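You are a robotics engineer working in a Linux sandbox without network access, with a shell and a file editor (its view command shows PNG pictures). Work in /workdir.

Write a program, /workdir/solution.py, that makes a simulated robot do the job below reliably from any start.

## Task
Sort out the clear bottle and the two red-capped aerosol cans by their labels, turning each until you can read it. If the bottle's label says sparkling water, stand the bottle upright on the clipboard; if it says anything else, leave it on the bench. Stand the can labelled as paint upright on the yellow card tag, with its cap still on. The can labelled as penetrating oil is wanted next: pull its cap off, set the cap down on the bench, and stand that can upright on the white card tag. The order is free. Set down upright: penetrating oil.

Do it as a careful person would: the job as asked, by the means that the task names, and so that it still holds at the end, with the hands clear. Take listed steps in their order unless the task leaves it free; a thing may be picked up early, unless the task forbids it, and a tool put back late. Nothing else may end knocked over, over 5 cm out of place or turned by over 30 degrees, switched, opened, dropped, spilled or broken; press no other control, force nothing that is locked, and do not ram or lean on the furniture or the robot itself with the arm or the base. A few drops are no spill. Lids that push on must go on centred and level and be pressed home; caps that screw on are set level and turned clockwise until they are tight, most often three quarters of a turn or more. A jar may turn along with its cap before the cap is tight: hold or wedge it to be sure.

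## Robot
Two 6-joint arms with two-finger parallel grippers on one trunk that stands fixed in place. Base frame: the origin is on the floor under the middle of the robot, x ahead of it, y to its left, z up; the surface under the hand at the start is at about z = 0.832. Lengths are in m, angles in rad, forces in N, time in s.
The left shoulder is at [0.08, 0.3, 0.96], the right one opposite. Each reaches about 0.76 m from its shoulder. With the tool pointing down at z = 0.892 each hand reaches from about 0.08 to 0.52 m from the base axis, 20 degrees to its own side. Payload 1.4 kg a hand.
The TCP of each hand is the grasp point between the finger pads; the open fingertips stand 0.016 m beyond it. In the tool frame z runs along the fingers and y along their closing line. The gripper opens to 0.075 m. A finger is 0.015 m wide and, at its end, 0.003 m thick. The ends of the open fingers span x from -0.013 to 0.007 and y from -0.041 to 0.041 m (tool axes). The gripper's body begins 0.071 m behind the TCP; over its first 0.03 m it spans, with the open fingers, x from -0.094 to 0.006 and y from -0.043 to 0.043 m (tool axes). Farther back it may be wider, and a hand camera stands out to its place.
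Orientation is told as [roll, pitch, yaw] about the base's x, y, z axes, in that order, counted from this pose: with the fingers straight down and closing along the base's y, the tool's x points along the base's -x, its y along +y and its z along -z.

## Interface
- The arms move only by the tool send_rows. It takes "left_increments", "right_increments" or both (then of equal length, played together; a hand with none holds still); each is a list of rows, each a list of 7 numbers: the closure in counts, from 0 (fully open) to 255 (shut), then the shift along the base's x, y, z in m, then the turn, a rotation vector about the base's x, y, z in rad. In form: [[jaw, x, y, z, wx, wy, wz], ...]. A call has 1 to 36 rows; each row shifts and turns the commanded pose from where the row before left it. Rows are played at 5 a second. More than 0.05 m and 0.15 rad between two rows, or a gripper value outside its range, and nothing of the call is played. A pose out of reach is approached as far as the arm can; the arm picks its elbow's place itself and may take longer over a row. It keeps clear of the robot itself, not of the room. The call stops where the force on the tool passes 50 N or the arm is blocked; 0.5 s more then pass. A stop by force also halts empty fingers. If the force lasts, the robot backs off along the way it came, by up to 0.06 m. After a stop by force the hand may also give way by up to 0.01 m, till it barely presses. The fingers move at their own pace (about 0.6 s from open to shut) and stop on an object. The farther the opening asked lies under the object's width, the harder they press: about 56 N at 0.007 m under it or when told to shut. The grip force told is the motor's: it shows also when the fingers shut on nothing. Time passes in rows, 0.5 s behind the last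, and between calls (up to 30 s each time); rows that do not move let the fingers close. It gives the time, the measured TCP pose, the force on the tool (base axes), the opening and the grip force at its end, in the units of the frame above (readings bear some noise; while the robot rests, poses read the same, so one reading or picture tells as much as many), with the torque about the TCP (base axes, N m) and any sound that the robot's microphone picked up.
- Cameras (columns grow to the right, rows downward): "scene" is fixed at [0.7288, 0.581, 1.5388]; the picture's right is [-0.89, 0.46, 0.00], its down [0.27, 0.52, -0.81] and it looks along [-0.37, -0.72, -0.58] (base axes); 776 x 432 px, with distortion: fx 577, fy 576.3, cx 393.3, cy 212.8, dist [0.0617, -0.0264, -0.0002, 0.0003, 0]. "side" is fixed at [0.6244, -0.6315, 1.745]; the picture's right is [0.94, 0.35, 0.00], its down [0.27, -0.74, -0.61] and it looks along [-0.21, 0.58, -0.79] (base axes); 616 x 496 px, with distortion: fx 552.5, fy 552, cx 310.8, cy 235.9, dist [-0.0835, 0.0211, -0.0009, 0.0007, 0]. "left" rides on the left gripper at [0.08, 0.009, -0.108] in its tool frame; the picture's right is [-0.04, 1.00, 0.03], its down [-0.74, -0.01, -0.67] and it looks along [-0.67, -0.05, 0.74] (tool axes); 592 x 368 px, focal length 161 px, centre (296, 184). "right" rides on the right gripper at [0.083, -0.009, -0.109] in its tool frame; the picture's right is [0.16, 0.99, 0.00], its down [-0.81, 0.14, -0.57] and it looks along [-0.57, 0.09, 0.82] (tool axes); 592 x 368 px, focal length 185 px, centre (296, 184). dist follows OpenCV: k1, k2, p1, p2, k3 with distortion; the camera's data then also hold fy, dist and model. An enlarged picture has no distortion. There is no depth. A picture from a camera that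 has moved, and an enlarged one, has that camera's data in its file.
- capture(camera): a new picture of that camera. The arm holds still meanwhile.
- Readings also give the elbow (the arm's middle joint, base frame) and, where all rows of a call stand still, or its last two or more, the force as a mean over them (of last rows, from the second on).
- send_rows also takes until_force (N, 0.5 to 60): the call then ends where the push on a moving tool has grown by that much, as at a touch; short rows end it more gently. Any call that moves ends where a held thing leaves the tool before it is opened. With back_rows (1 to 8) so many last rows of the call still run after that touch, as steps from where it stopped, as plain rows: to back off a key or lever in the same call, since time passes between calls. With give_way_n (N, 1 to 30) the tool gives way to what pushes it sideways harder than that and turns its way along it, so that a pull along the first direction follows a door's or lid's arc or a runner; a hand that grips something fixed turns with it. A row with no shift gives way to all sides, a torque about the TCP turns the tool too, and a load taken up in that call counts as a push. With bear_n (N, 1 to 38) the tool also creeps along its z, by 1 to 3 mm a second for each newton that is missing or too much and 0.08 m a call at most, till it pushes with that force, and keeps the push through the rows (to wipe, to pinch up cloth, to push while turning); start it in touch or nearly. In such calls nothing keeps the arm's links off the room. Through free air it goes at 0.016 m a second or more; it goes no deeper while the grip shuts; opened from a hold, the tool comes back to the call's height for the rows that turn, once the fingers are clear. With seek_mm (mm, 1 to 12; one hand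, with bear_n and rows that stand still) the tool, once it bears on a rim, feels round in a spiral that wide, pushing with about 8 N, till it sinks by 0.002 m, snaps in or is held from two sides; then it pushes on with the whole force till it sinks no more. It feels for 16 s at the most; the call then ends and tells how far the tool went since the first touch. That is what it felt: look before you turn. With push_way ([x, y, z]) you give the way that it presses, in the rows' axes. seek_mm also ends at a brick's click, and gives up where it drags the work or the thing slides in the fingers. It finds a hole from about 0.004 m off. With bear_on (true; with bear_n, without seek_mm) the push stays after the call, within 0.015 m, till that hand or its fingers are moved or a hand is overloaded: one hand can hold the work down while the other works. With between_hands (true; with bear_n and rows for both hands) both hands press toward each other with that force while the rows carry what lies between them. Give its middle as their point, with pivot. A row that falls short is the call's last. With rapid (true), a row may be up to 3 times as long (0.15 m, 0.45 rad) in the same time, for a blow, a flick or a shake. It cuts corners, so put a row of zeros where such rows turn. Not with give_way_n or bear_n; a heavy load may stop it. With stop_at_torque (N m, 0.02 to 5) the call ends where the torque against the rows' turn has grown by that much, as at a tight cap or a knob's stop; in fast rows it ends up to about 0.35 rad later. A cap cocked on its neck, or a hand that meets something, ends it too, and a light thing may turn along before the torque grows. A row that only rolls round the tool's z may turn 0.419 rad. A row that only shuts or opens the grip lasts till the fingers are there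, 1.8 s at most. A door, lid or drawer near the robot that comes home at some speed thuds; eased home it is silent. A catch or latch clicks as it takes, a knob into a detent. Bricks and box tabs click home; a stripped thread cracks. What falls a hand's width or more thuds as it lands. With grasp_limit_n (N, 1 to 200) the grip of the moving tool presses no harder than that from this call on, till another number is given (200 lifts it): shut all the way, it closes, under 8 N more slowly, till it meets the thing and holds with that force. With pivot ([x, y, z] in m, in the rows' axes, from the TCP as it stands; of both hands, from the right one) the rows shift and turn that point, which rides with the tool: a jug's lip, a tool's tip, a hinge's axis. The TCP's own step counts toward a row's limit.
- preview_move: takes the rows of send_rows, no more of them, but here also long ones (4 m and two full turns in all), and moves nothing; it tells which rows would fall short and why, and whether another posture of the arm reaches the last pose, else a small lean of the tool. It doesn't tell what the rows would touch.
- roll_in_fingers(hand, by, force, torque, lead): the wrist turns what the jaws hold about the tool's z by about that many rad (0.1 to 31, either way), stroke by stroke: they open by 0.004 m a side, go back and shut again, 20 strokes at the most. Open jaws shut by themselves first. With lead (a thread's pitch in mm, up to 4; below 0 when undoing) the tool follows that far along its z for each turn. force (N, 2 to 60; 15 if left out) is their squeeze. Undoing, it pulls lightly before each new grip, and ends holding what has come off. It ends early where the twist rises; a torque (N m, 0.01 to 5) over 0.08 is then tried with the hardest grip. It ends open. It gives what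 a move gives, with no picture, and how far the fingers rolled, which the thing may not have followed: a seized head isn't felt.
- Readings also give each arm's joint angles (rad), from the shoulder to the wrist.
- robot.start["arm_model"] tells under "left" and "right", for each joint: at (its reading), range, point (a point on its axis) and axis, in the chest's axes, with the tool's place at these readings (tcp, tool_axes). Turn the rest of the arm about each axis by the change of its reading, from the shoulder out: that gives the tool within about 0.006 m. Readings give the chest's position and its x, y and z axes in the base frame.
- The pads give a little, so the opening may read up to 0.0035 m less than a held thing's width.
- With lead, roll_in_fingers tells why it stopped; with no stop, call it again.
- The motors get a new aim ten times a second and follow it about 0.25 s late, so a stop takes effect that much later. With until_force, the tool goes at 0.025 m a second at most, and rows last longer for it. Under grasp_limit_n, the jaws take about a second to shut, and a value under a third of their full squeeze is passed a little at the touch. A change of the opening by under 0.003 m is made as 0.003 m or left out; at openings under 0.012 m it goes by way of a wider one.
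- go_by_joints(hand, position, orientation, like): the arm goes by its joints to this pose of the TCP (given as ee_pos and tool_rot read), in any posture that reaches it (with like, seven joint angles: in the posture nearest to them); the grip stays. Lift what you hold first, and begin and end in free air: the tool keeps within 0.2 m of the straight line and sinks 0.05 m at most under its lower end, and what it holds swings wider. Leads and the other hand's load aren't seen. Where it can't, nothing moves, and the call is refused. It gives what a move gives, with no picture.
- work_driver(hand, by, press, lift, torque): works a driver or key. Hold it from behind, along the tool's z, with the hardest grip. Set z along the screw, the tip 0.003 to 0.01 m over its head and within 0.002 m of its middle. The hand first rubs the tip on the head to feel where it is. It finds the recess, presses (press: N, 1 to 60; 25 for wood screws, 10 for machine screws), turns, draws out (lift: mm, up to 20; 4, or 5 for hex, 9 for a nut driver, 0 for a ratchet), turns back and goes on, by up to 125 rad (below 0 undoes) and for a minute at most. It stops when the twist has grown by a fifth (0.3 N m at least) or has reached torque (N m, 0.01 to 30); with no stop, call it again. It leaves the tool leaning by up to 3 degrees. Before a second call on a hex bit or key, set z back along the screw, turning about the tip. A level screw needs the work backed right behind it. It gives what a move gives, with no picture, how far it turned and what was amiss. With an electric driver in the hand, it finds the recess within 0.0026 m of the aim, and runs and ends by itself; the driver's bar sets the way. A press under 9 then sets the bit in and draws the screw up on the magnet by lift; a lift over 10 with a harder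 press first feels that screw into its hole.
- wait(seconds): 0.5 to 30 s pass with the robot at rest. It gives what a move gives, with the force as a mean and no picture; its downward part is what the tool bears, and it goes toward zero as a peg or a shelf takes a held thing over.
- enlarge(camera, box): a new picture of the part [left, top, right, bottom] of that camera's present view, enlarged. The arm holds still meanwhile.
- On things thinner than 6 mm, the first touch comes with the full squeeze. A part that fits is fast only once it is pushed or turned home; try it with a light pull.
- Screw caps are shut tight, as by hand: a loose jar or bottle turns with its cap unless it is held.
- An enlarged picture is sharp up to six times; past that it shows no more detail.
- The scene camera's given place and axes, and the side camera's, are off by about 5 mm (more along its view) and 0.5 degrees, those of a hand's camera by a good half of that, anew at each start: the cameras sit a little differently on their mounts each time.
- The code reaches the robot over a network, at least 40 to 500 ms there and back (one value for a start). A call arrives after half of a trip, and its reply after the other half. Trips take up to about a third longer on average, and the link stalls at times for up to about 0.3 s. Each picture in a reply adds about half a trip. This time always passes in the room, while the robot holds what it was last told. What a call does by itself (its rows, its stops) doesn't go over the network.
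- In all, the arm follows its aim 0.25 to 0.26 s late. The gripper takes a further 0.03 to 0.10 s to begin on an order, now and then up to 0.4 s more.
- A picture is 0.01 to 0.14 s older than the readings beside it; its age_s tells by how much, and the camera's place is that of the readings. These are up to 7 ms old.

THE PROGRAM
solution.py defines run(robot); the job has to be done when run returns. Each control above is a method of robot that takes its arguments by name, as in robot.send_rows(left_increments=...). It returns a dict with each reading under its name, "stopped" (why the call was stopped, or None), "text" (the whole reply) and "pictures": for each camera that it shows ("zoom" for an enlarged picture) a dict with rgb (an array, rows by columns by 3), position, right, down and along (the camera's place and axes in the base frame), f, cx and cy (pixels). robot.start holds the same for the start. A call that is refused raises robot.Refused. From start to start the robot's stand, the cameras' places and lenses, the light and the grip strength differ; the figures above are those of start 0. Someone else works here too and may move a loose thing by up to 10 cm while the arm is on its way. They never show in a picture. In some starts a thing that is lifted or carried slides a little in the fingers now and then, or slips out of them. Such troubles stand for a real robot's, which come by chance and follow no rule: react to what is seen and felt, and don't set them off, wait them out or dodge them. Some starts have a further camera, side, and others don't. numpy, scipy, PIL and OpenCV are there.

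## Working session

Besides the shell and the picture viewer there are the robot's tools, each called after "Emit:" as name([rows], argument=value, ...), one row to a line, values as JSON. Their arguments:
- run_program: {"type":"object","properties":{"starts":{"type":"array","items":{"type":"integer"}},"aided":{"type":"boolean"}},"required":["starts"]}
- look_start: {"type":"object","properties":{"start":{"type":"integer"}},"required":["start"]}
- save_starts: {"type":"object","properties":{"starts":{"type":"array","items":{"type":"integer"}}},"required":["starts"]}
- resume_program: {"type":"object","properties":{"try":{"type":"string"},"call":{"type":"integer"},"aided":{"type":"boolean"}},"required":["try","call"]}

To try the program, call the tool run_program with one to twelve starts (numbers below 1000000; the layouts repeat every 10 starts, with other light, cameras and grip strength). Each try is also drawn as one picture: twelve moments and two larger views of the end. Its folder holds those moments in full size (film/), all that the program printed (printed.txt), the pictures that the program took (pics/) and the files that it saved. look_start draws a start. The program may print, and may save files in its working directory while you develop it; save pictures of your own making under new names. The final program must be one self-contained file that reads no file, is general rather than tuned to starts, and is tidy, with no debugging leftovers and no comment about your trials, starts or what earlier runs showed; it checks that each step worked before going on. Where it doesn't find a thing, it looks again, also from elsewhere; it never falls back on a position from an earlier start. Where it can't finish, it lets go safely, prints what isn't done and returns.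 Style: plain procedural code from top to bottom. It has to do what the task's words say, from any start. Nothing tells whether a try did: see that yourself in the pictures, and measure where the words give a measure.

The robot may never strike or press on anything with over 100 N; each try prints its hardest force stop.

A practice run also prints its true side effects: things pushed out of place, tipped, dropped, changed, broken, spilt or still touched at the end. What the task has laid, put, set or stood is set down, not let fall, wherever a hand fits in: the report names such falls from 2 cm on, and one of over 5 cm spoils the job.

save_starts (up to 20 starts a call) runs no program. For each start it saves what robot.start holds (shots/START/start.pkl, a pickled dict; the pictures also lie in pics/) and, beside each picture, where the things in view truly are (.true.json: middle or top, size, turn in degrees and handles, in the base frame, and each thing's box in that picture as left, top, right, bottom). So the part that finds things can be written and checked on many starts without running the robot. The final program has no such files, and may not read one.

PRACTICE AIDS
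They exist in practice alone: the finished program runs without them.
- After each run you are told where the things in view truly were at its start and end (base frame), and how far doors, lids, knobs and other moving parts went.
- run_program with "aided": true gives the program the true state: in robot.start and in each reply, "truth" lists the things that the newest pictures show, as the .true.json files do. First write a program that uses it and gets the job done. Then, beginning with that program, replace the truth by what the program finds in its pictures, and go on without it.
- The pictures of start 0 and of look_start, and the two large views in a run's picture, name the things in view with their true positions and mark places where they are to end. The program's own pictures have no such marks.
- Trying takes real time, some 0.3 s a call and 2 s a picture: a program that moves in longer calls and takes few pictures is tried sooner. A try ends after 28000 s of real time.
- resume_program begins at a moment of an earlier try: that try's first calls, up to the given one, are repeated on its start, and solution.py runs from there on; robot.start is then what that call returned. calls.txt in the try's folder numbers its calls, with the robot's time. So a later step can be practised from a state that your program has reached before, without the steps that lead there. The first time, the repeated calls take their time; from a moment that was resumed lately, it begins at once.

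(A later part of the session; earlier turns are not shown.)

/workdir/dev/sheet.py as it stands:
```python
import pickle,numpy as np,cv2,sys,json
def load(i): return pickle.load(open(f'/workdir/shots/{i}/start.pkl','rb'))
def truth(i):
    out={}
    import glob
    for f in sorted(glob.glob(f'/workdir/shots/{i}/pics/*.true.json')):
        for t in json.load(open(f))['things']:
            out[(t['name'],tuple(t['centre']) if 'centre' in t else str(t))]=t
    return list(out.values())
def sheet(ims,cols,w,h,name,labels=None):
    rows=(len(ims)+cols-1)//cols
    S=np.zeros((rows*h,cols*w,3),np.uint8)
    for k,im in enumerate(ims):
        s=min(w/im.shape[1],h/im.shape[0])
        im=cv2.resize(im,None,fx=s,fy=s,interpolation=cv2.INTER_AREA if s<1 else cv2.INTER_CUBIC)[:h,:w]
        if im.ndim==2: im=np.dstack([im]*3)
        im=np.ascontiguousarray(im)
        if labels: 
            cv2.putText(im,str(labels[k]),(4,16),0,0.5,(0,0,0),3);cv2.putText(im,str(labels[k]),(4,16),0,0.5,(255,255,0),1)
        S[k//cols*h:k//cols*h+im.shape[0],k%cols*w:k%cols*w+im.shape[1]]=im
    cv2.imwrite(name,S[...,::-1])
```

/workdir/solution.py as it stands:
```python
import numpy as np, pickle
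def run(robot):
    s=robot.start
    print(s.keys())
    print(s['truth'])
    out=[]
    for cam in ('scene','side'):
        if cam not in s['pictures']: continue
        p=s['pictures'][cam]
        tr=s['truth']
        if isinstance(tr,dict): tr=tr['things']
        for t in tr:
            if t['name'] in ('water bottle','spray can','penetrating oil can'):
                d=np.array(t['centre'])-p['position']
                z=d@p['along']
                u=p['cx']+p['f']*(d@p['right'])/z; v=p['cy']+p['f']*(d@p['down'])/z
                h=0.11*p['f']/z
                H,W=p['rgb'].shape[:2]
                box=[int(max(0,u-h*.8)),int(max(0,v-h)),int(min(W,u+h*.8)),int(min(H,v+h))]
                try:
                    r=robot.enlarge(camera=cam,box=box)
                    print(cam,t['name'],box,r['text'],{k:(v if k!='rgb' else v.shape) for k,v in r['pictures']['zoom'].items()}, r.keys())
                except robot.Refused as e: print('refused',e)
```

Emit:
run_program(starts=[0,4,8,14,18], aided=true)

```text
start 0: the program ran to its end; ended at 1 s after 6 calls; force stops 0; side effects: none; picture: runs/002_start0/film.png
truly, at the start (base frame, m): water bottle middle [0.52, 0.176, 0.938], turned -7.0 degrees; clipboard middle [0.483, -0.344, 0.841], turned 66.0 degrees; spray can middle [0.524, 0.061, 0.921], turned -169.0 degrees; bundle tag middle [0.618, -0.116, 0.832], turned 84.0 degrees; penetrating oil can middle [0.451, -0.095, 0.912], turned 6.0 degrees; bundle tag middle [0.403, 0.038, 0.832], turned 84.0 degrees; thin straight rod middle [0.593, 0.346, 0.835], turned 5.0 degrees; lid middle [0.451, -0.095, 0.984], turned 6.0 degrees; lid middle [0.52, 0.176, 1.042], turned -7.0 degrees; vacuum flask middle [0.299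, -0.529, 0.958], turned -131.0 degrees; rusty thin straight rod middle [0.654, 0.294, 0.835], turned -6.0 degrees; thin straight rod leg middle [0.611, 0.129, 0.835], turned to 0.0 degrees (shut 0.0, open 50.0); lid middle [0.524, 0.061, 1.004], turned -169.0 degrees; flask cup middle [0.299, -0.529, 1.064], turned -131.0 degrees; thin straight rod middle [0.702, 0.288, 0.835], turned -8.0 degrees; rusty thin straight rod leg middle [0.631, 0.078, 0.835], turned to -0.0 degrees (shut 0.0, open 50.0)
truly, at the end (base frame, m): water bottle middle [0.52, 0.176, 0.938], turned -7.0 degrees; clipboard middle [0.483, -0.344, 0.841], turned 66.0 degrees; spray can middle [0.524, 0.061, 0.921], turned -169.0 degrees; bundle tag middle [0.618, -0.116, 0.832], turned 84.0 degrees; penetrating oil can middle [0.451, -0.095, 0.912], turned 6.0 degrees; bundle tag middle [0.403, 0.038, 0.832], turned 84.0 degrees; thin straight rod middle [0.593, 0.346, 0.835], turned 5.0 degrees; lid middle [0.451, -0.095, 0.984], turned 6.0 degrees; lid middle [0.52, 0.176, 1.042], turned -7.0 degrees; vacuum flask middle [0.299, -0.529, 0.958], turned -131.0 degrees; rusty thin straight rod middle [0.654, 0.294, 0.835], turned -6.0 degrees; thin straight rod leg middle [0.611, 0.129, 0.835], turned to 0.0 degrees (shut 0.0, open 50.0); lid middle [0.524, 0.061, 1.004], turned -169.0 degrees; flask cup middle [0.299, -0.529, 1.064], turned -131.0 degrees; thin straight rod middle [0.702, 0.288, 0.835], turned -8.0 degrees; rusty thin straight rod leg middle [0.631, 0.078, 0.835], turned to -0.0 degrees (shut 0.0, open 50.0)
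truly, parts that move: thin straight rod leg turns from 0 (shut) to 50 (open) degrees: 0 at the start, 0 to 0 on the way, 0 at the end; rusty thin straight rod leg turns from 0 (shut) to 50 (open) degrees: -0 at the start, -0 to -0 on the way, -0 at the end; thin straight rod inner bend turns from 0 (shut) to 50 (open) degrees: -0 at the start, -0 to -0 on the way, -0 at the end; thin straight rod middle bend turns from 0 (shut) to 50 (open) degrees: 0 at the start, 0 to 0 on the way, 0 at the end; thin straight rod outer bend turns from 0 (shut) to 50 (open) degrees: 0 at the start, 0 to 0 on the way, 0 at the end; rusty thin straight rod inner bend turns from 0 (shut) to 50 (open) degrees: -0 at the start, -0 to -0 on the way, -0 at the end; rusty thin straight rod middle bend turns from 0 (shut) to 50 (open) degrees: -0 at the start, -0 to -0 on the way, -0 at the end
    ]), 'down': array([ 0.268 ,  0.5188, -0.8118]), 'along': array([-0.3725, -0.7213, -0.5839]), 'f': 1957.3, 'cx': 390.6, 'cy': -302.5, 'age_s': 0.071, 'rgb': (436, 776, 3)} dict_keys(['stopped', 'text', '3.39 times; it has an f, cx and cy of its own', 'truth', 'pictures'])
scene spray can [290, 260, 415, 416] 2.82 times; it has an f, cx and cy of its own {'position': array([0.7288, 0.581 , 1.5388]), 'right': array([-0.8885,  0.4589,  0.    ]), 'down': array([ 0.268 ,  0.5188, -0.8118]), 'along': array([-0.3725, -0.7213, -0.5839]), 'f': 1624.5, 'cx': 502.5, 'cy': -132.8, 'age_s': 0.078, 'rgb': (436, 776, 3)} dict_keys(['stopped', 'text', '2.82 times; it has an f, cx and cy of its own', 'truth', 'pictures'])
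scene penetrating oil can [302, 196, 408, 329] 3.28 times; it has an f, cx and cy of its own {'position': array([0.7288, 0.581 , 1.5388]), 'right': array([-0.8885,  0.4589,  0.    ]), 'down': array([ 0.268 ,  0.5188, -0.8118]), 'along': array([-0.3725, -0.7213, -0.5839]), 'f': 1894.6, 'cx': 513.4, 'cy': 55.0, 'age_s': 0.065, 'rgb': (436, 776, 3)} dict_keys(['stopped', 'text', '3.28 times; it has an f, cx and cy of its own', 'truth', 'pictures'])
side water bottle [356, 118, 442, 226] 4.59 times; it has an f, cx and cy of its own {'position': array([ 0.6244, -0.6315,  1.745 ]), 'right': array([0.9384, 0.3454, 0.    ]), 'down': array([ 0.2724, -0.74  , -0.615 ]), 'along': array([-0.2124,  0.5771, -0.7885]), 'f': 2538.4, 'cx': -99.8, 'cy': 546.0, 'age_s': 0.081, 'rgb': (500, 616, 3)} dict_keys(['stopped', 'text', '4.59 times; it has an f, cx and cy of its own', 'truth', 'pictures'])
side spray can [340, 162, 431, 275] 4.40 times; it has an f, cx and cy of its own {'position': array([ 0.6244, -0.6315,  1.745 ]), 'right': array([0.9384, 0.3454, 0.    ]), 'down': array([ 0.2724, -0.74  , -0.615 ]), 'along': array([-0.2124,  0.5771, -0.7885]), 'f': 2432.5, 'cx': -22.2, 'cy': 327.2, 'age_s': 0.078, 'rgb': (500, 616, 3)} dict_keys(['stopped', 'text', '4.40 times; it has an f, cx and cy of its own', 'truth', 'pictures'])
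side penetrating oil can [274, 212, 371, 333] 4.12 times; it has an f, cx and cy of its own {'position': array([ 0.6244, -0.6315,  1.745 ]), 'right': array([0.9384, 0.3454, 0.    ]), 'down': array([ 0.2724, -0.74  , -0.615 ]), 'along': array([-0.2124,  0.5771, -0.7885]), 'f': 2276.0, 'cx': 259.4, 'cy': 98.3, 'age_s': 0.076, 'rgb': (500, 616, 3)} dict_keys(['stopped', 'text', '4.12 times; it has an f, cx and cy of its own', 'truth', 'pictures'])

start 4: the program ran to its end; ended at 1 s after 6 calls; force stops 0; side effects: none; picture: runs/002_start4/film.png
truly, at the start (base frame, m): water bottle middle [0.52, 0.322, 0.934], turned 9.0 degrees; clipboard middle [0.544, -0.244, 0.836], turned 77.0 degrees; spray can middle [0.525, 0.16, 0.917], turned 172.0 degrees; bundle tag middle [0.662, -0.002, 0.828], turned 94.0 degrees; penetrating oil can middle [0.5, -0.053, 0.908], turned -2.0 degrees; bundle tag middle [0.424, 0.114, 0.828], turned 94.0 degrees; lid middle [0.52, 0.322, 1.037], turned 9.0 degrees; thin straight rod outer bend middle [0.571, 0.35, 0.83], turned to 0.0 degrees (shut 0.0, open 50.0); thin straight rod middle bend middle [0.569, 0.362, 0.83], turned to -0.0 degrees (shut 0.0, open 50.0); thin straight rod inner bend middle [0.568, 0.374, 0.83], turned to -0.0 degrees (shut 0.0, open 50.0); lid middle [0.5, -0.053, 0.98], turned -2.0 degrees; lid middle [0.525, 0.16, 1.0], turned 172.0 degrees; thin straight rod leg middle [0.585, 0.254, 0.83], turned to 0.0 degrees (shut 0.0, open 50.0); thin straight rod middle [0.554, 0.47, 0.83], turned 8.0 degrees; rusty thin straight rod middle bend middle [0.604, 0.328, 0.83], turned to -0.0 degrees (shut 0.0, open 50.0); rusty thin straight rod inner bend middle [0.602, 0.34, 0.83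], turned to -0.0 degrees (shut 0.0, open 50.0)
truly, at the end (base frame, m): water bottle middle [0.52, 0.322, 0.934], turned 9.0 degrees; clipboard middle [0.544, -0.244, 0.836], turned 77.0 degrees; spray can middle [0.525, 0.16, 0.917], turned 172.0 degrees; bundle tag middle [0.662, -0.002, 0.828], turned 94.0 degrees; penetrating oil can middle [0.5, -0.053, 0.908], turned -2.0 degrees; bundle tag middle [0.424, 0.114, 0.828], turned 94.0 degrees; lid middle [0.52, 0.322, 1.037], turned 9.0 degrees; thin straight rod outer bend middle [0.571, 0.35, 0.83], turned to 0.0 degrees (shut 0.0, open 50.0); thin straight rod middle bend middle [0.569, 0.362, 0.83], turned to -0.0 degrees (shut 0.0, open 50.0); thin straight rod inner bend middle [0.568, 0.374, 0.83], turned to -0.0 degrees (shut 0.0, open 50.0); lid middle [0.5, -0.053, 0.98], turned -2.0 degrees; lid middle [0.525, 0.16, 1.0], turned 172.0 degrees; thin straight rod leg middle [0.585, 0.254, 0.83], turned to 0.0 degrees (shut 0.0, open 50.0); thin straight rod middle [0.554, 0.47, 0.83], turned 8.0 degrees; rusty thin straight rod middle bend middle [0.604, 0.328, 0.83], turned to -0.0 degrees (shut 0.0, open 50.0); rusty thin straight rod inner bend middle [0.602, 0.34, 0.83], turned to -0.0 degrees (shut 0.0, open 50.0)
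truly, parts that move: thin straight rod outer bend turns from 0 (shut) to 50 (open) degrees: 0 at the start, 0 to 0 on the way, 0 at the end; thin straight rod middle bend turns from 0 (shut) to 50 (open) degrees: -0 at the start, -0 to -0 on the way, -0 at the end; thin straight rod inner bend turns from 0 (shut) to 50 (open) degrees: -0 at the start, -0 to -0 on the way, -0 at the end; thin straight rod leg turns from 0 (shut) to 50 (open) degrees: 0 at the start, 0 to 0 on the way, 0 at the end; rusty thin straight rod middle bend turns from 0 (shut) to 50 (open) degrees: -0 at the start, -0 to -0 on the way, -0 at the end; rusty thin straight rod inner bend turns from 0 (shut) to 50 (open) degrees: -0 at the start, -0 to -0 on the way, -0 at the end
    ]), 'down': array([ 0.3509,  0.6139, -0.7071]), 'along': array([-0.3509, -0.6139, -0.7071]), 'f': 2108.8, 'cx': 237.7, 'cy': -315.3, 'age_s': 0.026, 'rgb': (436, 776, 3)} dict_keys(['stopped', 'text', '3.55 times; it has an f, cx and cy of its own', 'truth', 'pictures'])
scene spray can [327, 244, 417, 356] 3.91 times; it has an f, cx and cy of its own {'position': array([0.8619, 0.7667, 1.8708]), 'right': array([-0.8682,  0.4963,  0.    ]), 'down': array([ 0.3509,  0.6139, -0.7071]), 'along': array([-0.3509, -0.6139, -0.7071]), 'f': 2324.7, 'cx': 405.9, 'cy': -145.0, 'age_s': 0.016, 'rgb': (436, 776, 3)} dict_keys(['stopped', 'text', '3.91 times; it has an f, cx and cy of its own', 'truth', 'pictures'])
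scene penetrating oil can [294, 179, 374, 279] 4.37 times; it has an f, cx and cy of its own {'position': array([0.8619, 0.7667, 1.8708]), 'right': array([-0.8682,  0.4963,  0.    ]), 'down': array([ 0.3509,  0.6139, -0.7071]), 'along': array([-0.3509, -0.6139, -0.7071]), 'f': 2596.2, 'cx': 573.6, 'cy': 121.7, 'age_s': 0.029, 'rgb': (436, 776, 3)} dict_keys(['stopped', 'text', '4.37 times; it has an f, cx and cy of its own', 'truth', 'pictures'])
side water bottle [424, 205, 527, 333] 3.83 times; it has an f, cx and cy of its own {'position': array([ 1.0639, -0.081 ,  1.6456]), 'right': array([0.1914, 0.9815, 0.    ]), 'down': array([ 0.7298, -0.1424, -0.6686]), 'along': array([-0.6563,  0.128 , -0.7436]), 'f': 2089.1, 'cx': -350.1, 'cy': 203.6, 'age_s': 0.016, 'rgb': (500, 616, 3)} dict_keys(['stopped', 'text', '3.83 times; it has an f, cx and cy of its own', 'truth', 'pictures'])
side spray can [333, 227, 436, 357] 3.82 times; it has an f, cx and cy of its own {'position': array([ 1.0639, -0.081 ,  1.6456]), 'right': array([0.1914, 0.9815, 0.    ]), 'down': array([ 0.7298, -0.1424, -0.6686]), 'along': array([-0.6563,  0.128 , -0.7436]), 'f': 2082.1, 'cx': 7.7, 'cy': 115.6, 'age_s': 0.029, 'rgb': (500, 616, 3)} dict_keys(['stopped', 'text', '3.82 times; it has an f, cx and cy of its own', 'truth', 'pictures'])
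side penetrating oil can [206, 238, 311, 368] 3.82 times; it has an f, cx and cy of its own {'position': array([ 1.0639, -0.081 ,  1.6456]), 'right': array([0.1914, 0.9815, 0.    ]), 'down': array([ 0.7298, -0.1424, -0.6686]), 'along': array([-0.6563,  0.128 , -0.7436]), 'f': 2083.6, 'cx': 493.7, 'cy': 73.5, 'age_s': 0.018, 'rgb': (500, 616, 3)} dict_keys(['stopped', 'text', '3.82 times; it has an f, cx and cy of its own', 'truth', 'pictures'])

start 8: the program ran to its end; ended at 1 s after 6 calls; force stops 0; side effects: none; picture: runs/002_start8/film.png
truly, at the start (base frame, m): water bottle middle [0.533, 0.205, 0.934], turned 22.0 degrees; clipboard middle [0.57, -0.204, 0.836], turned 100.0 degrees; spray can middle [0.505, 0.017, 0.917], turned -174.0 degrees; bundle tag middle [0.671, 0.075, 0.828], turned 95.0 degrees; penetrating oil can middle [0.507, 0.365, 0.908], turned 25.0 degrees; bundle tag middle [0.43, 0.183, 0.828], turned 95.0 degrees; lid middle [0.507, 0.365, 0.98], turned 25.0 degrees; lid middle [0.533, 0.205, 1.038], turned 22.0 degrees; thin straight rod inner bend middle [0.585, 0.379, 0.831], turned to -0.0 degrees (shut 0.0, open 50.0); thin straight rod middle bend middle [0.588, 0.367, 0.831], turned to 0.0 degrees (shut 0.0, open 50.0); thin straight rod outer bend middle [0.591, 0.356, 0.831], turned to 0.0 degrees (shut 0.0, open 50.0); thin straight rod middle [0.559, 0.472, 0.831], turned 15.0 degrees; thin straight rod leg middle [0.617, 0.262, 0.831], turned to 0.0 degrees (shut 0.0, open 50.0); rusty thin straight rod outer bend middle [0.637, 0.363, 0.831], turned to -0.0 degrees (shut 0.0, open 50.0); rusty thin straight rod middle bend middle [0.636, 0.375, 0.831], turned to -0.0 degrees (shut 0.0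, open 50.0); rusty thin straight rod inner bend middle [0.635, 0.387, 0.831], turned to -0.0 degrees (shut 0.0, open 50.0)
truly, at the end (base frame, m): water bottle middle [0.533, 0.205, 0.934], turned 22.0 degrees; clipboard middle [0.57, -0.204, 0.836], turned 100.0 degrees; spray can middle [0.505, 0.017, 0.917], turned -174.0 degrees; bundle tag middle [0.671, 0.075, 0.828], turned 95.0 degrees; penetrating oil can middle [0.507, 0.365, 0.908], turned 25.0 degrees; bundle tag middle [0.43, 0.183, 0.828], turned 95.0 degrees; lid middle [0.507, 0.365, 0.98], turned 25.0 degrees; lid middle [0.533, 0.205, 1.038], turned 22.0 degrees; thin straight rod inner bend middle [0.585, 0.379, 0.831], turned to -0.0 degrees (shut 0.0, open 50.0); thin straight rod middle bend middle [0.588, 0.367, 0.831], turned to 0.0 degrees (shut 0.0, open 50.0); thin straight rod outer bend middle [0.591, 0.356, 0.831], turned to 0.0 degrees (shut 0.0, open 50.0); thin straight rod middle [0.559, 0.472, 0.831], turned 15.0 degrees; thin straight rod leg middle [0.617, 0.262, 0.831], turned to 0.0 degrees (shut 0.0, open 50.0); rusty thin straight rod outer bend middle [0.637, 0.363, 0.831], turned to -0.0 degrees (shut 0.0, open 50.0); rusty thin straight rod middle bend middle [0.636, 0.375, 0.831], turned to -0.0 degrees (shut 0.0, open 50.0); rusty thin straight rod inner bend middle [0.635, 0.387, 0.831], turned to -0.0 degrees (shut 0.0, open 50.0)
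truly, parts that move: thin straight rod inner bend turns from 0 (shut) to 50 (open) degrees: -0 at the start, -0 to -0 on the way, -0 at the end; thin straight rod middle bend turns from 0 (shut) to 50 (open) degrees: 0 at the start, 0 to 0 on the way, 0 at the end; thin straight rod outer bend turns from 0 (shut) to 50 (open) degrees: 0 at the start, 0 to 0 on the way, 0 at the end; thin straight rod leg turns from 0 (shut) to 50 (open) degrees: 0 at the start, 0 to 0 on the way, 0 at the end; rusty thin straight rod outer bend turns from 0 (shut) to 50 (open) degrees: -0 at the start, -0 to -0 on the way, -0 at the end; rusty thin straight rod middle bend turns from 0 (shut) to 50 (open) degrees: -0 at the start, -0 to -0 on the way, -0 at the end; rusty thin straight rod inner bend turns from 0 (shut) to 50 (open) degrees: -0 at the start, -0 to -0 on the way, -0 at the end
0.    ]), 'down': array([ 0.5302, -0.2884, -0.7973]), 'along': array([-0.7004,  0.3809, -0.6036]), 'f': 1858.6, 'cx': 5.6, 'cy': 192.4, 'age_s': 0.09, 'rgb': (436, 776, 3)} dict_keys(['stopped', 'text', '3.77 times; it has an f, cx and cy of its own', 'truth', 'pictures'])
scene spray can [372, 193, 469, 315] 3.58 times; it has an f, cx and cy of its own {'position': array([ 1.088 , -0.3193,  1.5108]), 'right': array([0.4778, 0.8785, 0.    ]), 'down': array([ 0.5302, -0.2884, -0.7973]), 'along': array([-0.7004,  0.3809, -0.6036]), 'f': 1766.1, 'cx': 355.2, 'cy': 86.6, 'age_s': 0.103, 'rgb': (436, 776, 3)} dict_keys(['stopped', 'text', '3.58 times; it has an f, cx and cy of its own', 'truth', 'pictures'])
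scene penetrating oil can [524, 152, 608, 257] 4.17 times; it has an f, cx and cy of its own {'position': array([ 1.088 , -0.3193,  1.5108]), 'right': array([0.4778, 0.8785, 0.    ]), 'down': array([ 0.5302, -0.2884, -0.7973]), 'along': array([-0.7004,  0.3809, -0.6036]), 'f': 2059.5, 'cx': -250.7, 'cy': 270.6, 'age_s': 0.085, 'rgb': (436, 776, 3)} dict_keys(['stopped', 'text', '4.17 times; it has an f, cx and cy of its own', 'truth', 'pictures'])
side water bottle [239, 268, 334, 387] 4.17 times; it has an f, cx and cy of its own {'position': array([0.95  , 0.9201, 1.7036]), 'right': array([-0.8495,  0.5276,  0.    ]), 'down': array([ 0.3047,  0.4905, -0.8165]), 'along': array([-0.4308, -0.6936, -0.5774]), 'f': 2521.8, 'cx': 363.4, 'cy': -88.4, 'age_s': 0.101, 'rgb': (500, 616, 3)} dict_keys(['stopped', 'text', '4.17 times; it has an f, cx and cy of its own', 'truth', 'pictures'])
side spray can [211, 224, 294, 329] 4.74 times; it has an f, cx and cy of its own {'position': array([0.95  , 0.9201, 1.7036]), 'right': array([-0.8495,  0.5276,  0.    ]), 'down': array([ 0.3047,  0.4905, -0.8165]), 'along': array([-0.4308, -0.6936, -0.5774]), 'f': 2864.1, 'cx': 532.5, 'cy': 109.1, 'age_s': 0.093, 'rgb': (500, 616, 3)} dict_keys(['stopped', 'text', '4.74 times; it has an f, cx and cy of its own', 'truth', 'pictures'])
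side penetrating oil can [297, 324, 399, 452] 3.84 times; it has an f, cx and cy of its own {'position': array([0.95  , 0.9201, 1.7036]), 'right': array([-0.8495,  0.5276,  0.    ]), 'down': array([ 0.3047,  0.4905, -0.8165]), 'along': array([-0.4308, -0.6936, -0.5774]), 'f': 2319.0, 'cx': 120.5, 'cy': -297.0, 'age_s': 0.096, 'rgb': (500, 616, 3)} dict_keys(['stopped', 'text', '3.84 times; it has an f, cx and cy of its own', 'truth', 'pictures'])

start 14: the program ran to its end; ended at 1 s after 6 calls; force stops 0; side effects: none; picture: runs/002_start14/film.png
truly, at the start (base frame, m): water bottle middle [0.52, 0.322, 0.934], turned 9.0 degrees; clipboard middle [0.544, -0.244, 0.836], turned 77.0 degrees; spray can middle [0.525, 0.16, 0.917], turned 172.0 degrees; bundle tag middle [0.662, -0.002, 0.828], turned 94.0 degrees; penetrating oil can middle [0.5, -0.053, 0.908], turned -2.0 degrees; bundle tag middle [0.424, 0.114, 0.828], turned 94.0 degrees; lid middle [0.52, 0.322, 1.037], turned 9.0 degrees; thin straight rod outer bend middle [0.571, 0.35, 0.83], turned to 0.0 degrees (shut 0.0, open 50.0); thin straight rod middle bend middle [0.569, 0.362, 0.83], turned to -0.0 degrees (shut 0.0, open 50.0); thin straight rod inner bend middle [0.568, 0.374, 0.83], turned to -0.0 degrees (shut 0.0, open 50.0); lid middle [0.5, -0.053, 0.98], turned -2.0 degrees; lid middle [0.525, 0.16, 1.0], turned 172.0 degrees; thin straight rod leg middle [0.585, 0.254, 0.83], turned to 0.0 degrees (shut 0.0, open 50.0); rusty thin straight rod middle bend middle [0.604, 0.328, 0.83], turned to -0.0 degrees (shut 0.0, open 50.0); rusty thin straight rod inner bend middle [0.602, 0.34, 0.83], turned to -0.0 degrees (shut 0.0, open 50.0); rusty thin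 straight rod outer bend middle [0.605, 0.316, 0.83], turned to -0.0 degrees (shut 0.0, open 50.0)
truly, at the end (base frame, m): water bottle middle [0.52, 0.322, 0.934], turned 9.0 degrees; clipboard middle [0.544, -0.244, 0.836], turned 77.0 degrees; spray can middle [0.525, 0.16, 0.917], turned 172.0 degrees; bundle tag middle [0.662, -0.002, 0.828], turned 94.0 degrees; penetrating oil can middle [0.5, -0.053, 0.908], turned -2.0 degrees; bundle tag middle [0.424, 0.114, 0.828], turned 94.0 degrees; lid middle [0.52, 0.322, 1.037], turned 9.0 degrees; thin straight rod outer bend middle [0.571, 0.35, 0.83], turned to 0.0 degrees (shut 0.0, open 50.0); thin straight rod middle bend middle [0.569, 0.362, 0.83], turned to -0.0 degrees (shut 0.0, open 50.0); thin straight rod inner bend middle [0.568, 0.374, 0.83], turned to -0.0 degrees (shut 0.0, open 50.0); lid middle [0.5, -0.053, 0.98], turned -2.0 degrees; lid middle [0.525, 0.16, 1.0], turned 172.0 degrees; thin straight rod leg middle [0.585, 0.254, 0.83], turned to 0.0 degrees (shut 0.0, open 50.0); rusty thin straight rod middle bend middle [0.604, 0.328, 0.83], turned to -0.0 degrees (shut 0.0, open 50.0); rusty thin straight rod inner bend middle [0.602, 0.34, 0.83], turned to -0.0 degrees (shut 0.0, open 50.0); rusty thin straight rod outer bend middle [0.605, 0.316, 0.83], turned to -0.0 degrees (shut 0.0, open 50.0)
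truly, parts that move: thin straight rod outer bend turns from 0 (shut) to 50 (open) degrees: 0 at the start, 0 to 0 on the way, 0 at the end; thin straight rod middle bend turns from 0 (shut) to 50 (open) degrees: -0 at the start, -0 to -0 on the way, -0 at the end; thin straight rod inner bend turns from 0 (shut) to 50 (open) degrees: -0 at the start, -0 to -0 on the way, -0 at the end; thin straight rod leg turns from 0 (shut) to 50 (open) degrees: 0 at the start, 0 to 0 on the way, 0 at the end; rusty thin straight rod middle bend turns from 0 (shut) to 50 (open) degrees: -0 at the start, -0 to -0 on the way, -0 at the end; rusty thin straight rod inner bend turns from 0 (shut) to 50 (open) degrees: -0 at the start, -0 to -0 on the way, -0 at the end; rusty thin straight rod outer bend turns from 0 (shut) to 50 (open) degrees: -0 at the start, -0 to -0 on the way, -0 at the end
.    ]), 'down': array([ 0.6101,  0.1222, -0.7829]), 'along': array([-0.7676, -0.1538, -0.6222]), 'f': 1630.6, 'cx': -128.7, 'cy': 18.7, 'age_s': 0.076, 'rgb': (436, 776, 3)} dict_keys(['stopped', 'text', '3.21 times; it has an f, cx and cy of its own', 'truth', 'pictures'])
scene spray can [378, 204, 483, 336] 3.32 times; it has an f, cx and cy of its own {'position': array([1.1388, 0.1766, 1.5236]), 'right': array([-0.1964,  0.9805,  0.    ]), 'down': array([ 0.6101,  0.1222, -0.7829]), 'along': array([-0.7676, -0.1538, -0.6222]), 'f': 1686.0, 'cx': 184.0, 'cy': 26.0, 'age_s': 0.11, 'rgb': (436, 776, 3)} dict_keys(['stopped', 'text', '3.32 times; it has an f, cx and cy of its own', 'truth', 'pictures'])
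scene penetrating oil can [264, 186, 362, 309] 3.56 times; it has an f, cx and cy of its own {'position': array([1.1388, 0.1766, 1.5236]), 'right': array([-0.1964,  0.9805,  0.    ]), 'down': array([ 0.6101,  0.1222, -0.7829]), 'along': array([-0.7676, -0.1538, -0.6222]), 'f': 1805.2, 'cx': 585.9, 'cy': 91.9, 'age_s': 0.067, 'rgb': (436, 776, 3)} dict_keys(['stopped', 'text', '3.56 times; it has an f, cx and cy of its own', 'truth', 'pictures'])
side water bottle [216, 353, 332, 496] 3.36 times; it has an f, cx and cy of its own {'position': array([0.5152, 0.6018, 1.6419]), 'right': array([-0.9857,  0.1683,  0.    ]), 'down': array([ 0.1257,  0.7365, -0.6647]), 'along': array([-0.1119, -0.6552, -0.7471]), 'f': 1577.1, 'cx': 428.4, 'cy': -345.0, 'age_s': 0.051, 'rgb': (500, 616, 3)} dict_keys(['stopped', 'text', '3.36 times; it has an f, cx and cy of its own', 'truth', 'pictures'])
side spray can [211, 278, 311, 402] 3.97 times; it has an f, cx and cy of its own {'position': array([0.5152, 0.6018, 1.6419]), 'right': array([-0.9857,  0.1683,  0.    ]), 'down': array([ 0.1257,  0.7365, -0.6647]), 'along': array([-0.1119, -0.6552, -0.7471]), 'f': 1859.8, 'cx': 500.4, 'cy': -106.9, 'age_s': 0.074, 'rgb': (500, 616, 3)} dict_keys(['stopped', 'text', '3.97 times; it has an f, cx and cy of its own', 'truth', 'pictures'])
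side penetrating oil can [221, 200, 305, 305] 4.73 times; it has an f, cx and cy of its own {'position': array([0.5152, 0.6018, 1.6419]), 'right': array([-0.9857,  0.1683,  0.    ]), 'down': array([ 0.1257,  0.7365, -0.6647]), 'along': array([-0.1119, -0.6552, -0.7471]), 'f': 2220.7, 'cx': 526.4, 'cy': 243.7, 'age_s': 0.108, 'rgb': (500, 616, 3)} dict_keys(['stopped', 'text', '4.73 times; it has an f, cx and cy of its own', 'truth', 'pictures'])

start 18: the program ran to its end; ended at 1 s after 6 calls; force stops 0; side effects: none; picture: runs/002_start18/film.png
truly, at the start (base frame, m): water bottle middle [0.533, 0.205, 0.934], turned 22.0 degrees; clipboard middle [0.57, -0.204, 0.836], turned 100.0 degrees; spray can middle [0.505, 0.017, 0.917], turned -174.0 degrees; bundle tag middle [0.671, 0.075, 0.828], turned 95.0 degrees; penetrating oil can middle [0.507, 0.365, 0.908], turned 25.0 degrees; bundle tag middle [0.43, 0.183, 0.828], turned 95.0 degrees; lid middle [0.507, 0.365, 0.98], turned 25.0 degrees; lid middle [0.533, 0.205, 1.038], turned 22.0 degrees; thin straight rod inner bend middle [0.585, 0.379, 0.831], turned to -0.0 degrees (shut 0.0, open 50.0); thin straight rod middle bend middle [0.588, 0.367, 0.831], turned to 0.0 degrees (shut 0.0, open 50.0); thin straight rod outer bend middle [0.591, 0.356, 0.831], turned to 0.0 degrees (shut 0.0, open 50.0); thin straight rod middle [0.559, 0.472, 0.831], turned 15.0 degrees; thin straight rod leg middle [0.617, 0.262, 0.831], turned to 0.0 degrees (shut 0.0, open 50.0); rusty thin straight rod outer bend middle [0.637, 0.363, 0.831], turned to -0.0 degrees (shut 0.0, open 50.0); rusty thin straight rod middle bend middle [0.636, 0.375, 0.831], turned to -0.0 degrees (shut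 0.0, open 50.0); rusty thin straight rod inner bend middle [0.635, 0.387, 0.831], turned to -0.0 degrees (shut 0.0, open 50.0)
truly, at the end (base frame, m): water bottle middle [0.533, 0.205, 0.934], turned 22.0 degrees; clipboard middle [0.57, -0.204, 0.836], turned 100.0 degrees; spray can middle [0.505, 0.017, 0.917], turned -174.0 degrees; bundle tag middle [0.671, 0.075, 0.828], turned 95.0 degrees; penetrating oil can middle [0.507, 0.365, 0.908], turned 25.0 degrees; bundle tag middle [0.43, 0.183, 0.828], turned 95.0 degrees; lid middle [0.507, 0.365, 0.98], turned 25.0 degrees; lid middle [0.533, 0.205, 1.038], turned 22.0 degrees; thin straight rod inner bend middle [0.585, 0.379, 0.831], turned to -0.0 degrees (shut 0.0, open 50.0); thin straight rod middle bend middle [0.588, 0.367, 0.831], turned to 0.0 degrees (shut 0.0, open 50.0); thin straight rod outer bend middle [0.591, 0.356, 0.831], turned to 0.0 degrees (shut 0.0, open 50.0); thin straight rod middle [0.559, 0.472, 0.831], turned 15.0 degrees; thin straight rod leg middle [0.617, 0.262, 0.831], turned to 0.0 degrees (shut 0.0, open 50.0); rusty thin straight rod outer bend middle [0.637, 0.363, 0.831], turned to -0.0 degrees (shut 0.0, open 50.0); rusty thin straight rod middle bend middle [0.636, 0.375, 0.831], turned to -0.0 degrees (shut 0.0, open 50.0); rusty thin straight rod inner bend middle [0.635, 0.387, 0.831], turned to -0.0 degrees (shut 0.0, open 50.0)
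truly, parts that move: thin straight rod inner bend turns from 0 (shut) to 50 (open) degrees: -0 at the start, -0 to -0 on the way, -0 at the end; thin straight rod middle bend turns from 0 (shut) to 50 (open) degrees: 0 at the start, 0 to 0 on the way, 0 at the end; thin straight rod outer bend turns from 0 (shut) to 50 (open) degrees: 0 at the start, 0 to 0 on the way, 0 at the end; thin straight rod leg turns from 0 (shut) to 50 (open) degrees: 0 at the start, 0 to 0 on the way, 0 at the end; rusty thin straight rod outer bend turns from 0 (shut) to 50 (open) degrees: -0 at the start, -0 to -0 on the way, -0 at the end; rusty thin straight rod middle bend turns from 0 (shut) to 50 (open) degrees: -0 at the start, -0 to -0 on the way, -0 at the end; rusty thin straight rod inner bend turns from 0 (shut) to 50 (open) degrees: -0 at the start, -0 to -0 on the way, -0 at the end
4966,  0.    ]), 'down': array([ 0.3656,  0.639 , -0.6768]), 'along': array([-0.3361, -0.5875, -0.7362]), 'f': 1604.5, 'cx': 490.4, 'cy': -67.1, 'age_s': 0.096, 'rgb': (436, 776, 3)} dict_keys(['stopped', 'text', '3.50 times; it has an f, cx and cy of its own', 'truth', 'pictures'])
scene spray can [282, 165, 367, 272] 4.09 times; it has an f, cx and cy of its own {'position': array([0.7076, 0.6118, 1.6274]), 'right': array([-0.868 ,  0.4966,  0.    ]), 'down': array([ 0.3656,  0.639 , -0.6768]), 'along': array([-0.3361, -0.5875, -0.7362]), 'f': 1870.7, 'cx': 627.8, 'cy': 166.2, 'age_s': 0.099, 'rgb': (436, 776, 3)} dict_keys(['stopped', 'text', '4.09 times; it has an f, cx and cy of its own', 'truth', 'pictures'])
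scene penetrating oil can [360, 295, 469, 431] 3.24 times; it has an f, cx and cy of its own {'position': array([0.7076, 0.6118, 1.6274]), 'right': array([-0.868 ,  0.4966,  0.    ]), 'down': array([ 0.3656,  0.639 , -0.6768]), 'along': array([-0.3361, -0.5875, -0.7362]), 'f': 1484.1, 'cx': 286.9, 'cy': -288.1, 'age_s': 0.092, 'rgb': (436, 776, 3)} dict_keys(['stopped', 'text', '3.24 times; it has an f, cx and cy of its own', 'truth', 'pictures'])
side water bottle [349, 226, 456, 360] 3.71 times; it has an f, cx and cy of its own {'position': array([1.0165, 0.023 , 1.6947]), 'right': array([0.1028, 0.9947, 0.    ]), 'down': array([ 0.7933, -0.082 , -0.6033]), 'along': array([-0.6001,  0.062 , -0.7975]), 'f': 2043.1, 'cx': 12.3, 'cy': 114.5, 'age_s': 0.096, 'rgb': (500, 616, 3)} dict_keys(['stopped', 'text', '3.71 times; it has an f, cx and cy of its own', 'truth', 'pictures'])
side spray can [236, 229, 341, 360] 3.80 times; it has an f, cx and cy of its own {'position': array([1.0165, 0.023 , 1.6947]), 'right': array([0.1028, 0.9947, 0.    ]), 'down': array([ 0.7933, -0.082 , -0.6033]), 'along': array([-0.6001,  0.062 , -0.7975]), 'f': 2096.2, 'cx': 442.3, 'cy': 105.9, 'age_s': 0.09, 'rgb': (500, 616, 3)} dict_keys(['stopped', 'text', '3.80 times; it has an f, cx and cy of its own', 'truth', 'pictures'])
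side penetrating oil can [438, 217, 540, 344] 3.86 times; it has an f, cx and cy of its own {'position': array([1.0165, 0.023 , 1.6947]), 'right': array([0.1028, 0.9947, 0.    ]), 'down': array([ 0.7933, -0.082 , -0.6033]), 'along': array([-0.6001,  0.062 , -0.7975]), 'f': 2129.1, 'cx': -342.3, 'cy': 156.4, 'age_s': 0.093, 'rgb': (500, 616, 3)} dict_keys(['stopped', 'text', '3.86 times; it has an f, cx and cy of its own', 'truth', 'pictures'])
```

```bash
cd /workdir; ls runs/002_start0 runs/002_start0/*/; cat runs/002_start0/calls.txt; cd dev; python3 -c "
from sheet import *
import glob
ims=[];l=[]
for k in range(3):
  for s in (0,4,8,14,18):
    fs=sorted(glob.glob(f'../runs/002_start{s}/pics/*zoom.png'))
    for f in (fs[k],fs[k+3]):
        im=cv2.imread(f)[...,::-1]; w=im.shape[1]; ims.append(im[:,w//2-110:w//2+110]); l.append(s)
sheet(ims,10,196,420,'../view/a.png',l)
"
```

```text
runs/002_start0:
calls.txt
film
film.png
pics
printed.txt
solution.py

runs/002_start0/film/:
00_0s.png
01_0s.png
02_0s.png
03_0s.png
04_0s.png
05_0s.png
06_1s.png
07_1s.png
08_1s.png
09_1s.png
10_1s.png
11_1s.png

runs/002_start0/pics/:
000_left.json
000_left.png
000_right.json
000_right.png
000_scene.json
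000_scene.png
000_side.json
000_side.png
001_zoom.json
001_zoom.png
002_zoom.json
002_zoom.png
003_zoom.json
003_zoom.png
004_zoom.json
004_zoom.png
005_zoom.json
005_zoom.png
006_zoom.json
006_zoom.png
1 0.1 s enlarge
2 0.2 s enlarge
3 0.3 s enlarge
4 0.5 s enlarge
5 0.6 s enlarge
6 0.7 s enlarge
```

View /workdir/view/a.png

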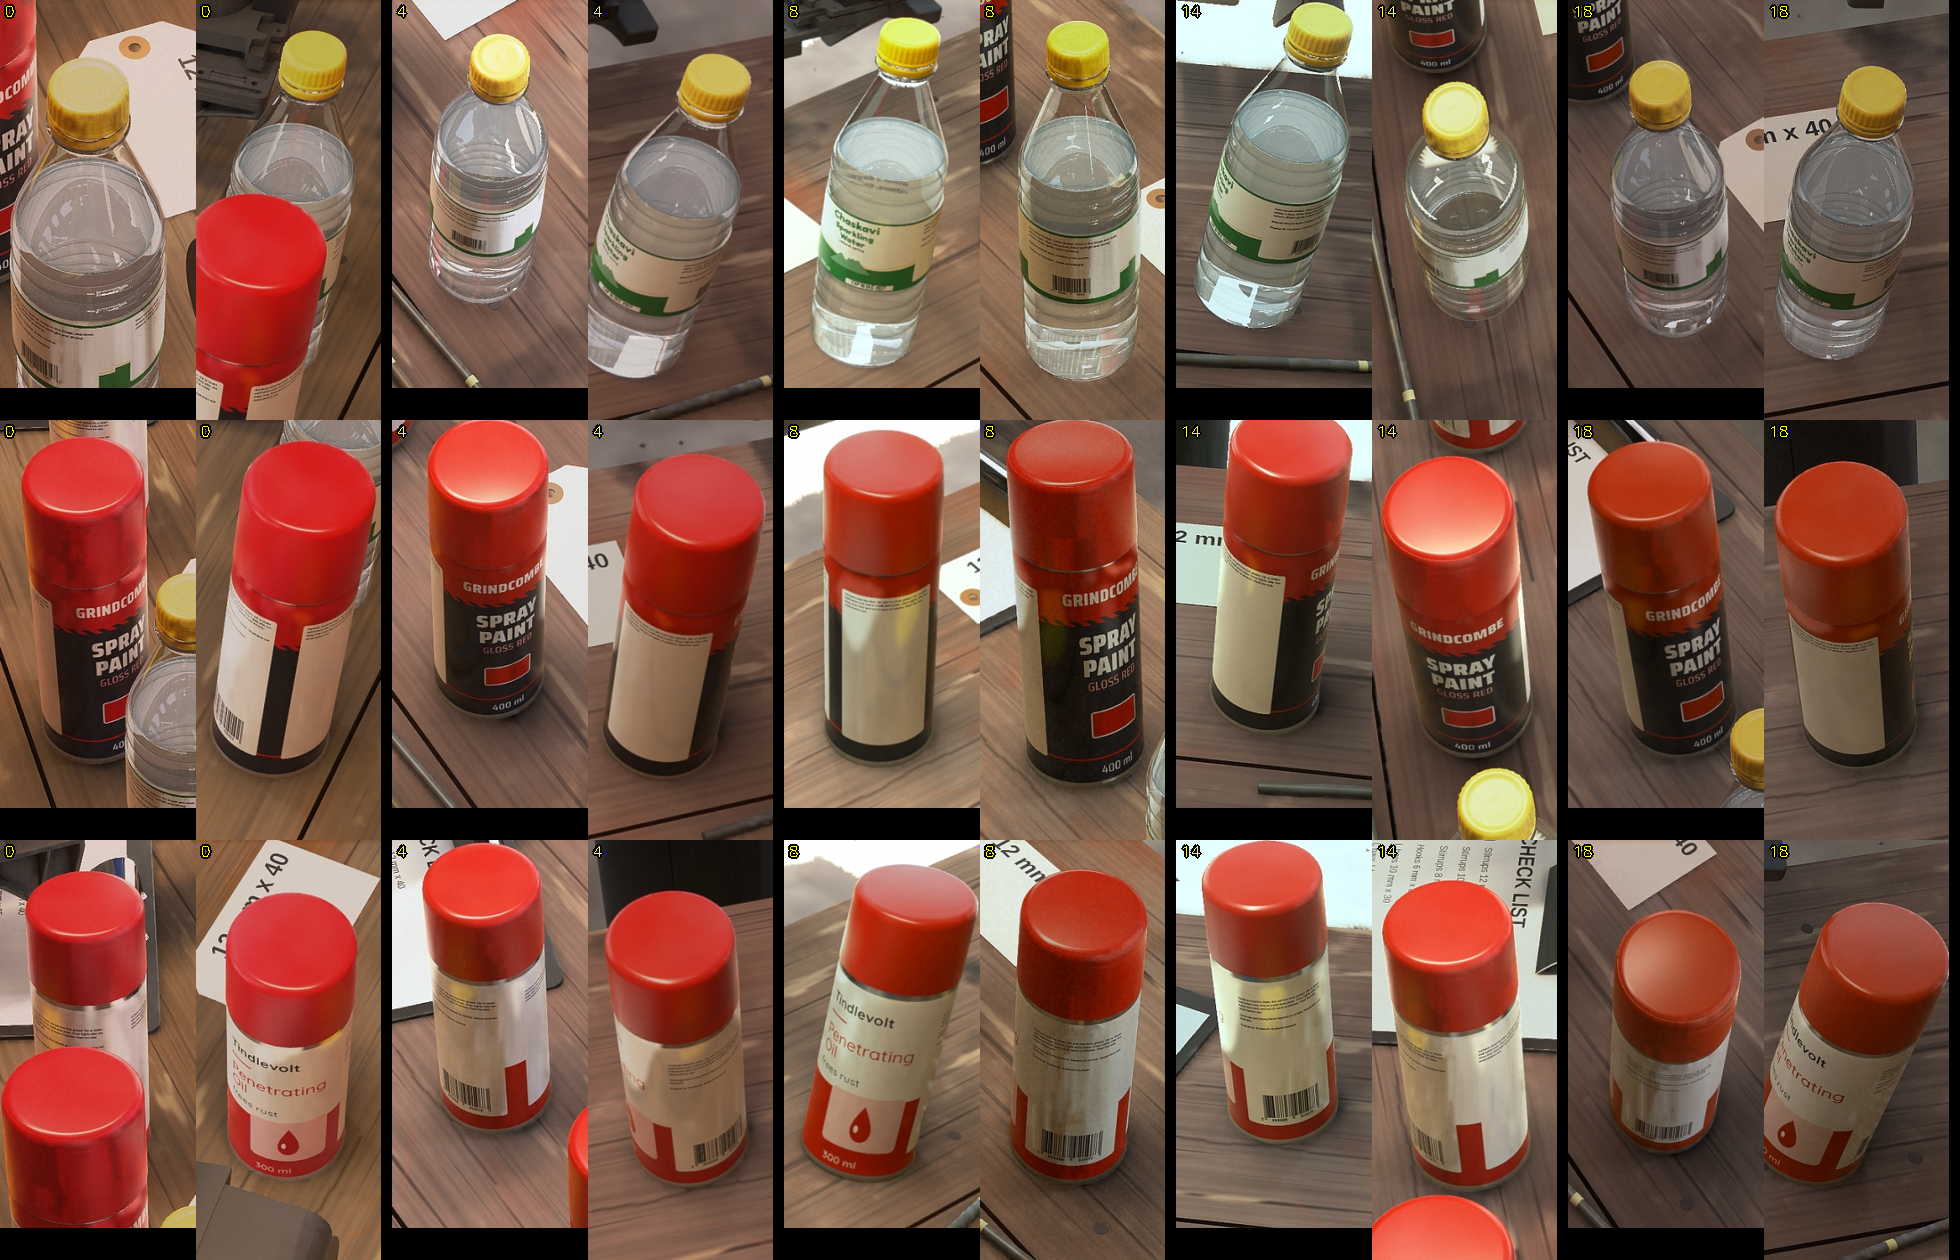

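```bash
cd /workdir; cat > dev/base.py <<'E'
import numpy as np, cv2, pickle
from scipy.spatial.transform import Rotation as Rot
DOWN=np.diag([-1.,1,-1])
def attitude(heading,dip):
    return Rot.from_euler('xyz',[0,dip-np.pi/2,heading]).as_matrix()@DOWN
def pose(r,h):
    return np.array(r[h+'_ee_pos']),Rot.from_euler('xyz',r[h+'_tool_rot']).as_matrix()@DOWN
def project(p,X):
    d=np.asarray(X,float)-p['position']
    z=d@p['along'];x=d@p['right']/z;y=d@p['down']/z
    if 'dist' in p:
        k1,k2,p1,p2,k3=p['dist'];r2=x*x+y*y;g=1+r2*(k1+r2*(k2+r2*k3))
        x,y=x*g+2*p1*x*y+p2*(r2+2*x*x),y*g+p1*(r2+2*y*y)+2*p2*x*y
    return np.stack([p['cx']+p['f']*x,p['cy']+p.get('fy',p['f'])*y],-1)
S={}
LOG=[]
def init(robot):
    S['robot']=robot;S['r']=robot.start
    for h in ('left','right'): S[h]=list(pose(robot.start,h))+[0]
def rows_to(h,p,R,jaw,v,w,n=None):
    p0,R0,_=S[h]
    dp=np.array(p)-p0;dw=Rot.from_matrix(R@R0.T).as_rotvec()
    n=n or max(1,int(np.ceil(max(np.linalg.norm(dp)/v,np.linalg.norm(dw)/w))))
    S[h]=[np.array(p,float),R,jaw]
    return [[jaw,*map(float,dp/n),*map(float,dw/n)]]*n
def show(h,tag=''):
    r=S['r'];p,R=pose(r,h)
    print(tag,h,'t',r['clock'],'cmd',np.round(S[h][0],3),'err',np.round((p-S[h][0])*1e3,1),np.round(np.degrees(Rot.from_matrix(R@S[h][1].T).as_rotvec()),1),'F',r[h+'_contact_force'],'gap',r[h+'_finger_gap'],r[h+'_gripper_force'],r['stopped'])
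def move(h,p=None,R=None,jaw=None,v=0.03,w=0.12,hold=0,**k):
    p=S[h][0] if p is None else p;R=S[h][1] if R is None else R;jaw=S[h][2] if jaw is None else jaw
    rows=rows_to(h,p,R,jaw,v,w)+[[jaw,0,0,0,0,0,0]]*hold
    for i in range(0,len(rows),36):
        S['r']=S['robot'].send_rows(**{h+'_increments':rows[i:i+36]},**k)
    show(h);return S['r']
def cap(cam,tag=''):
    r=S['robot'].capture(camera=cam);LOG.append(dict(tag=tag,cam=cam,pic=r['pictures'][cam],truth=r.get('truth'),state={k:v for k,v in S['r'].items() if k!='pictures'}));return r['pictures'][cam]
def zoom(cam,p,X,rad,tag=''):
    u,v=project(p,X);h=rad*p['f']/((np.array(X)-p['position'])@p['along']);H,W=p['rgb'].shape[:2]
    try: r=S['robot'].enlarge(camera=cam,box=[int(max(0,u-h)),int(max(0,v-h)),int(min(W,u+h)),int(min(H,v+h))])
    except S['robot'].Refused as e: print(e);return
    LOG.append(dict(tag=tag,cam=cam+'zoom',pic=r['pictures']['zoom'],truth=r.get('truth'),state={k:v for k,v in S['r'].items() if k!='pictures'}));return r['pictures']['zoom']
def save(): pickle.dump(LOG,open('log.pkl','wb'))
def true(name,r=None):
    return [t for t in (r or S['robot'].start)['truth'] if t['name']==name]
E
cat > dev/e1.py <<'E'
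def run(robot):
    init(robot)
    for h,s in (('left',1),('right',-1)):
        r=move(h,S[h][0]+[-0.03,0,0.12])
        print(r['text'],r.keys(),r['pictures'].keys())
        move(h,hold=2)
        move(h,hold=2)
        move(h,[0.2,s*.3,1.12],attitude(0,1.0))
        move(h,[0.2,s*.25,1.12],attitude(-s*.4,1.0))
        print(S['r'][h+'_joint angles'])
    for c in ('scene','side','left','right'): cap(c,'park')
    P=robot.start['pictures']
    for hd in (0,0.9):
        move('right',[0.45,-0.22,1.12],attitude(hd,0.0))
        print(S['r']['right_joint angles'])
        for c in ('scene','side'): zoom(c,P[c],S['right'][0]+S['right'][1]@[-0.02,0,-0.09],0.15)
        cap('right')
    move('right',[0.40,-0.22,1.12],attitude(0,0.4),jaw=255,hold=4)
    for c in ('scene','side'): zoom(c,P[c],S['right'][0]+S['right'][1]@[-0.02,0,-0.09],0.15)
    cap('right')
    t=true('penetrating oil can')[0];c=np.array(t['centre']);c[2]=t['foot_top_z'][0]+0.105
    hd=0.5;d=np.array([np.cos(hd),np.sin(hd),0]);R=attitude(hd,0.4)
    move('right',c-0.12*d+[0,0,0.15],R,jaw=0);cap('right')
    move('right',c-0.12*d);cap('right')
    move('right',c-0.07*d);cap('right')
    for c in ('scene','side'): zoom(c,P[c],S['right'][0]+S['right'][1]@[-0.02,0,-0.05],0.15)
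    print(robot.preview_move(right_increments=[[0,0.5,0,0,0,0,0]]))
    save()
E
cat dev/base.py dev/e1.py > solution.py
```

```text
(no output)
```

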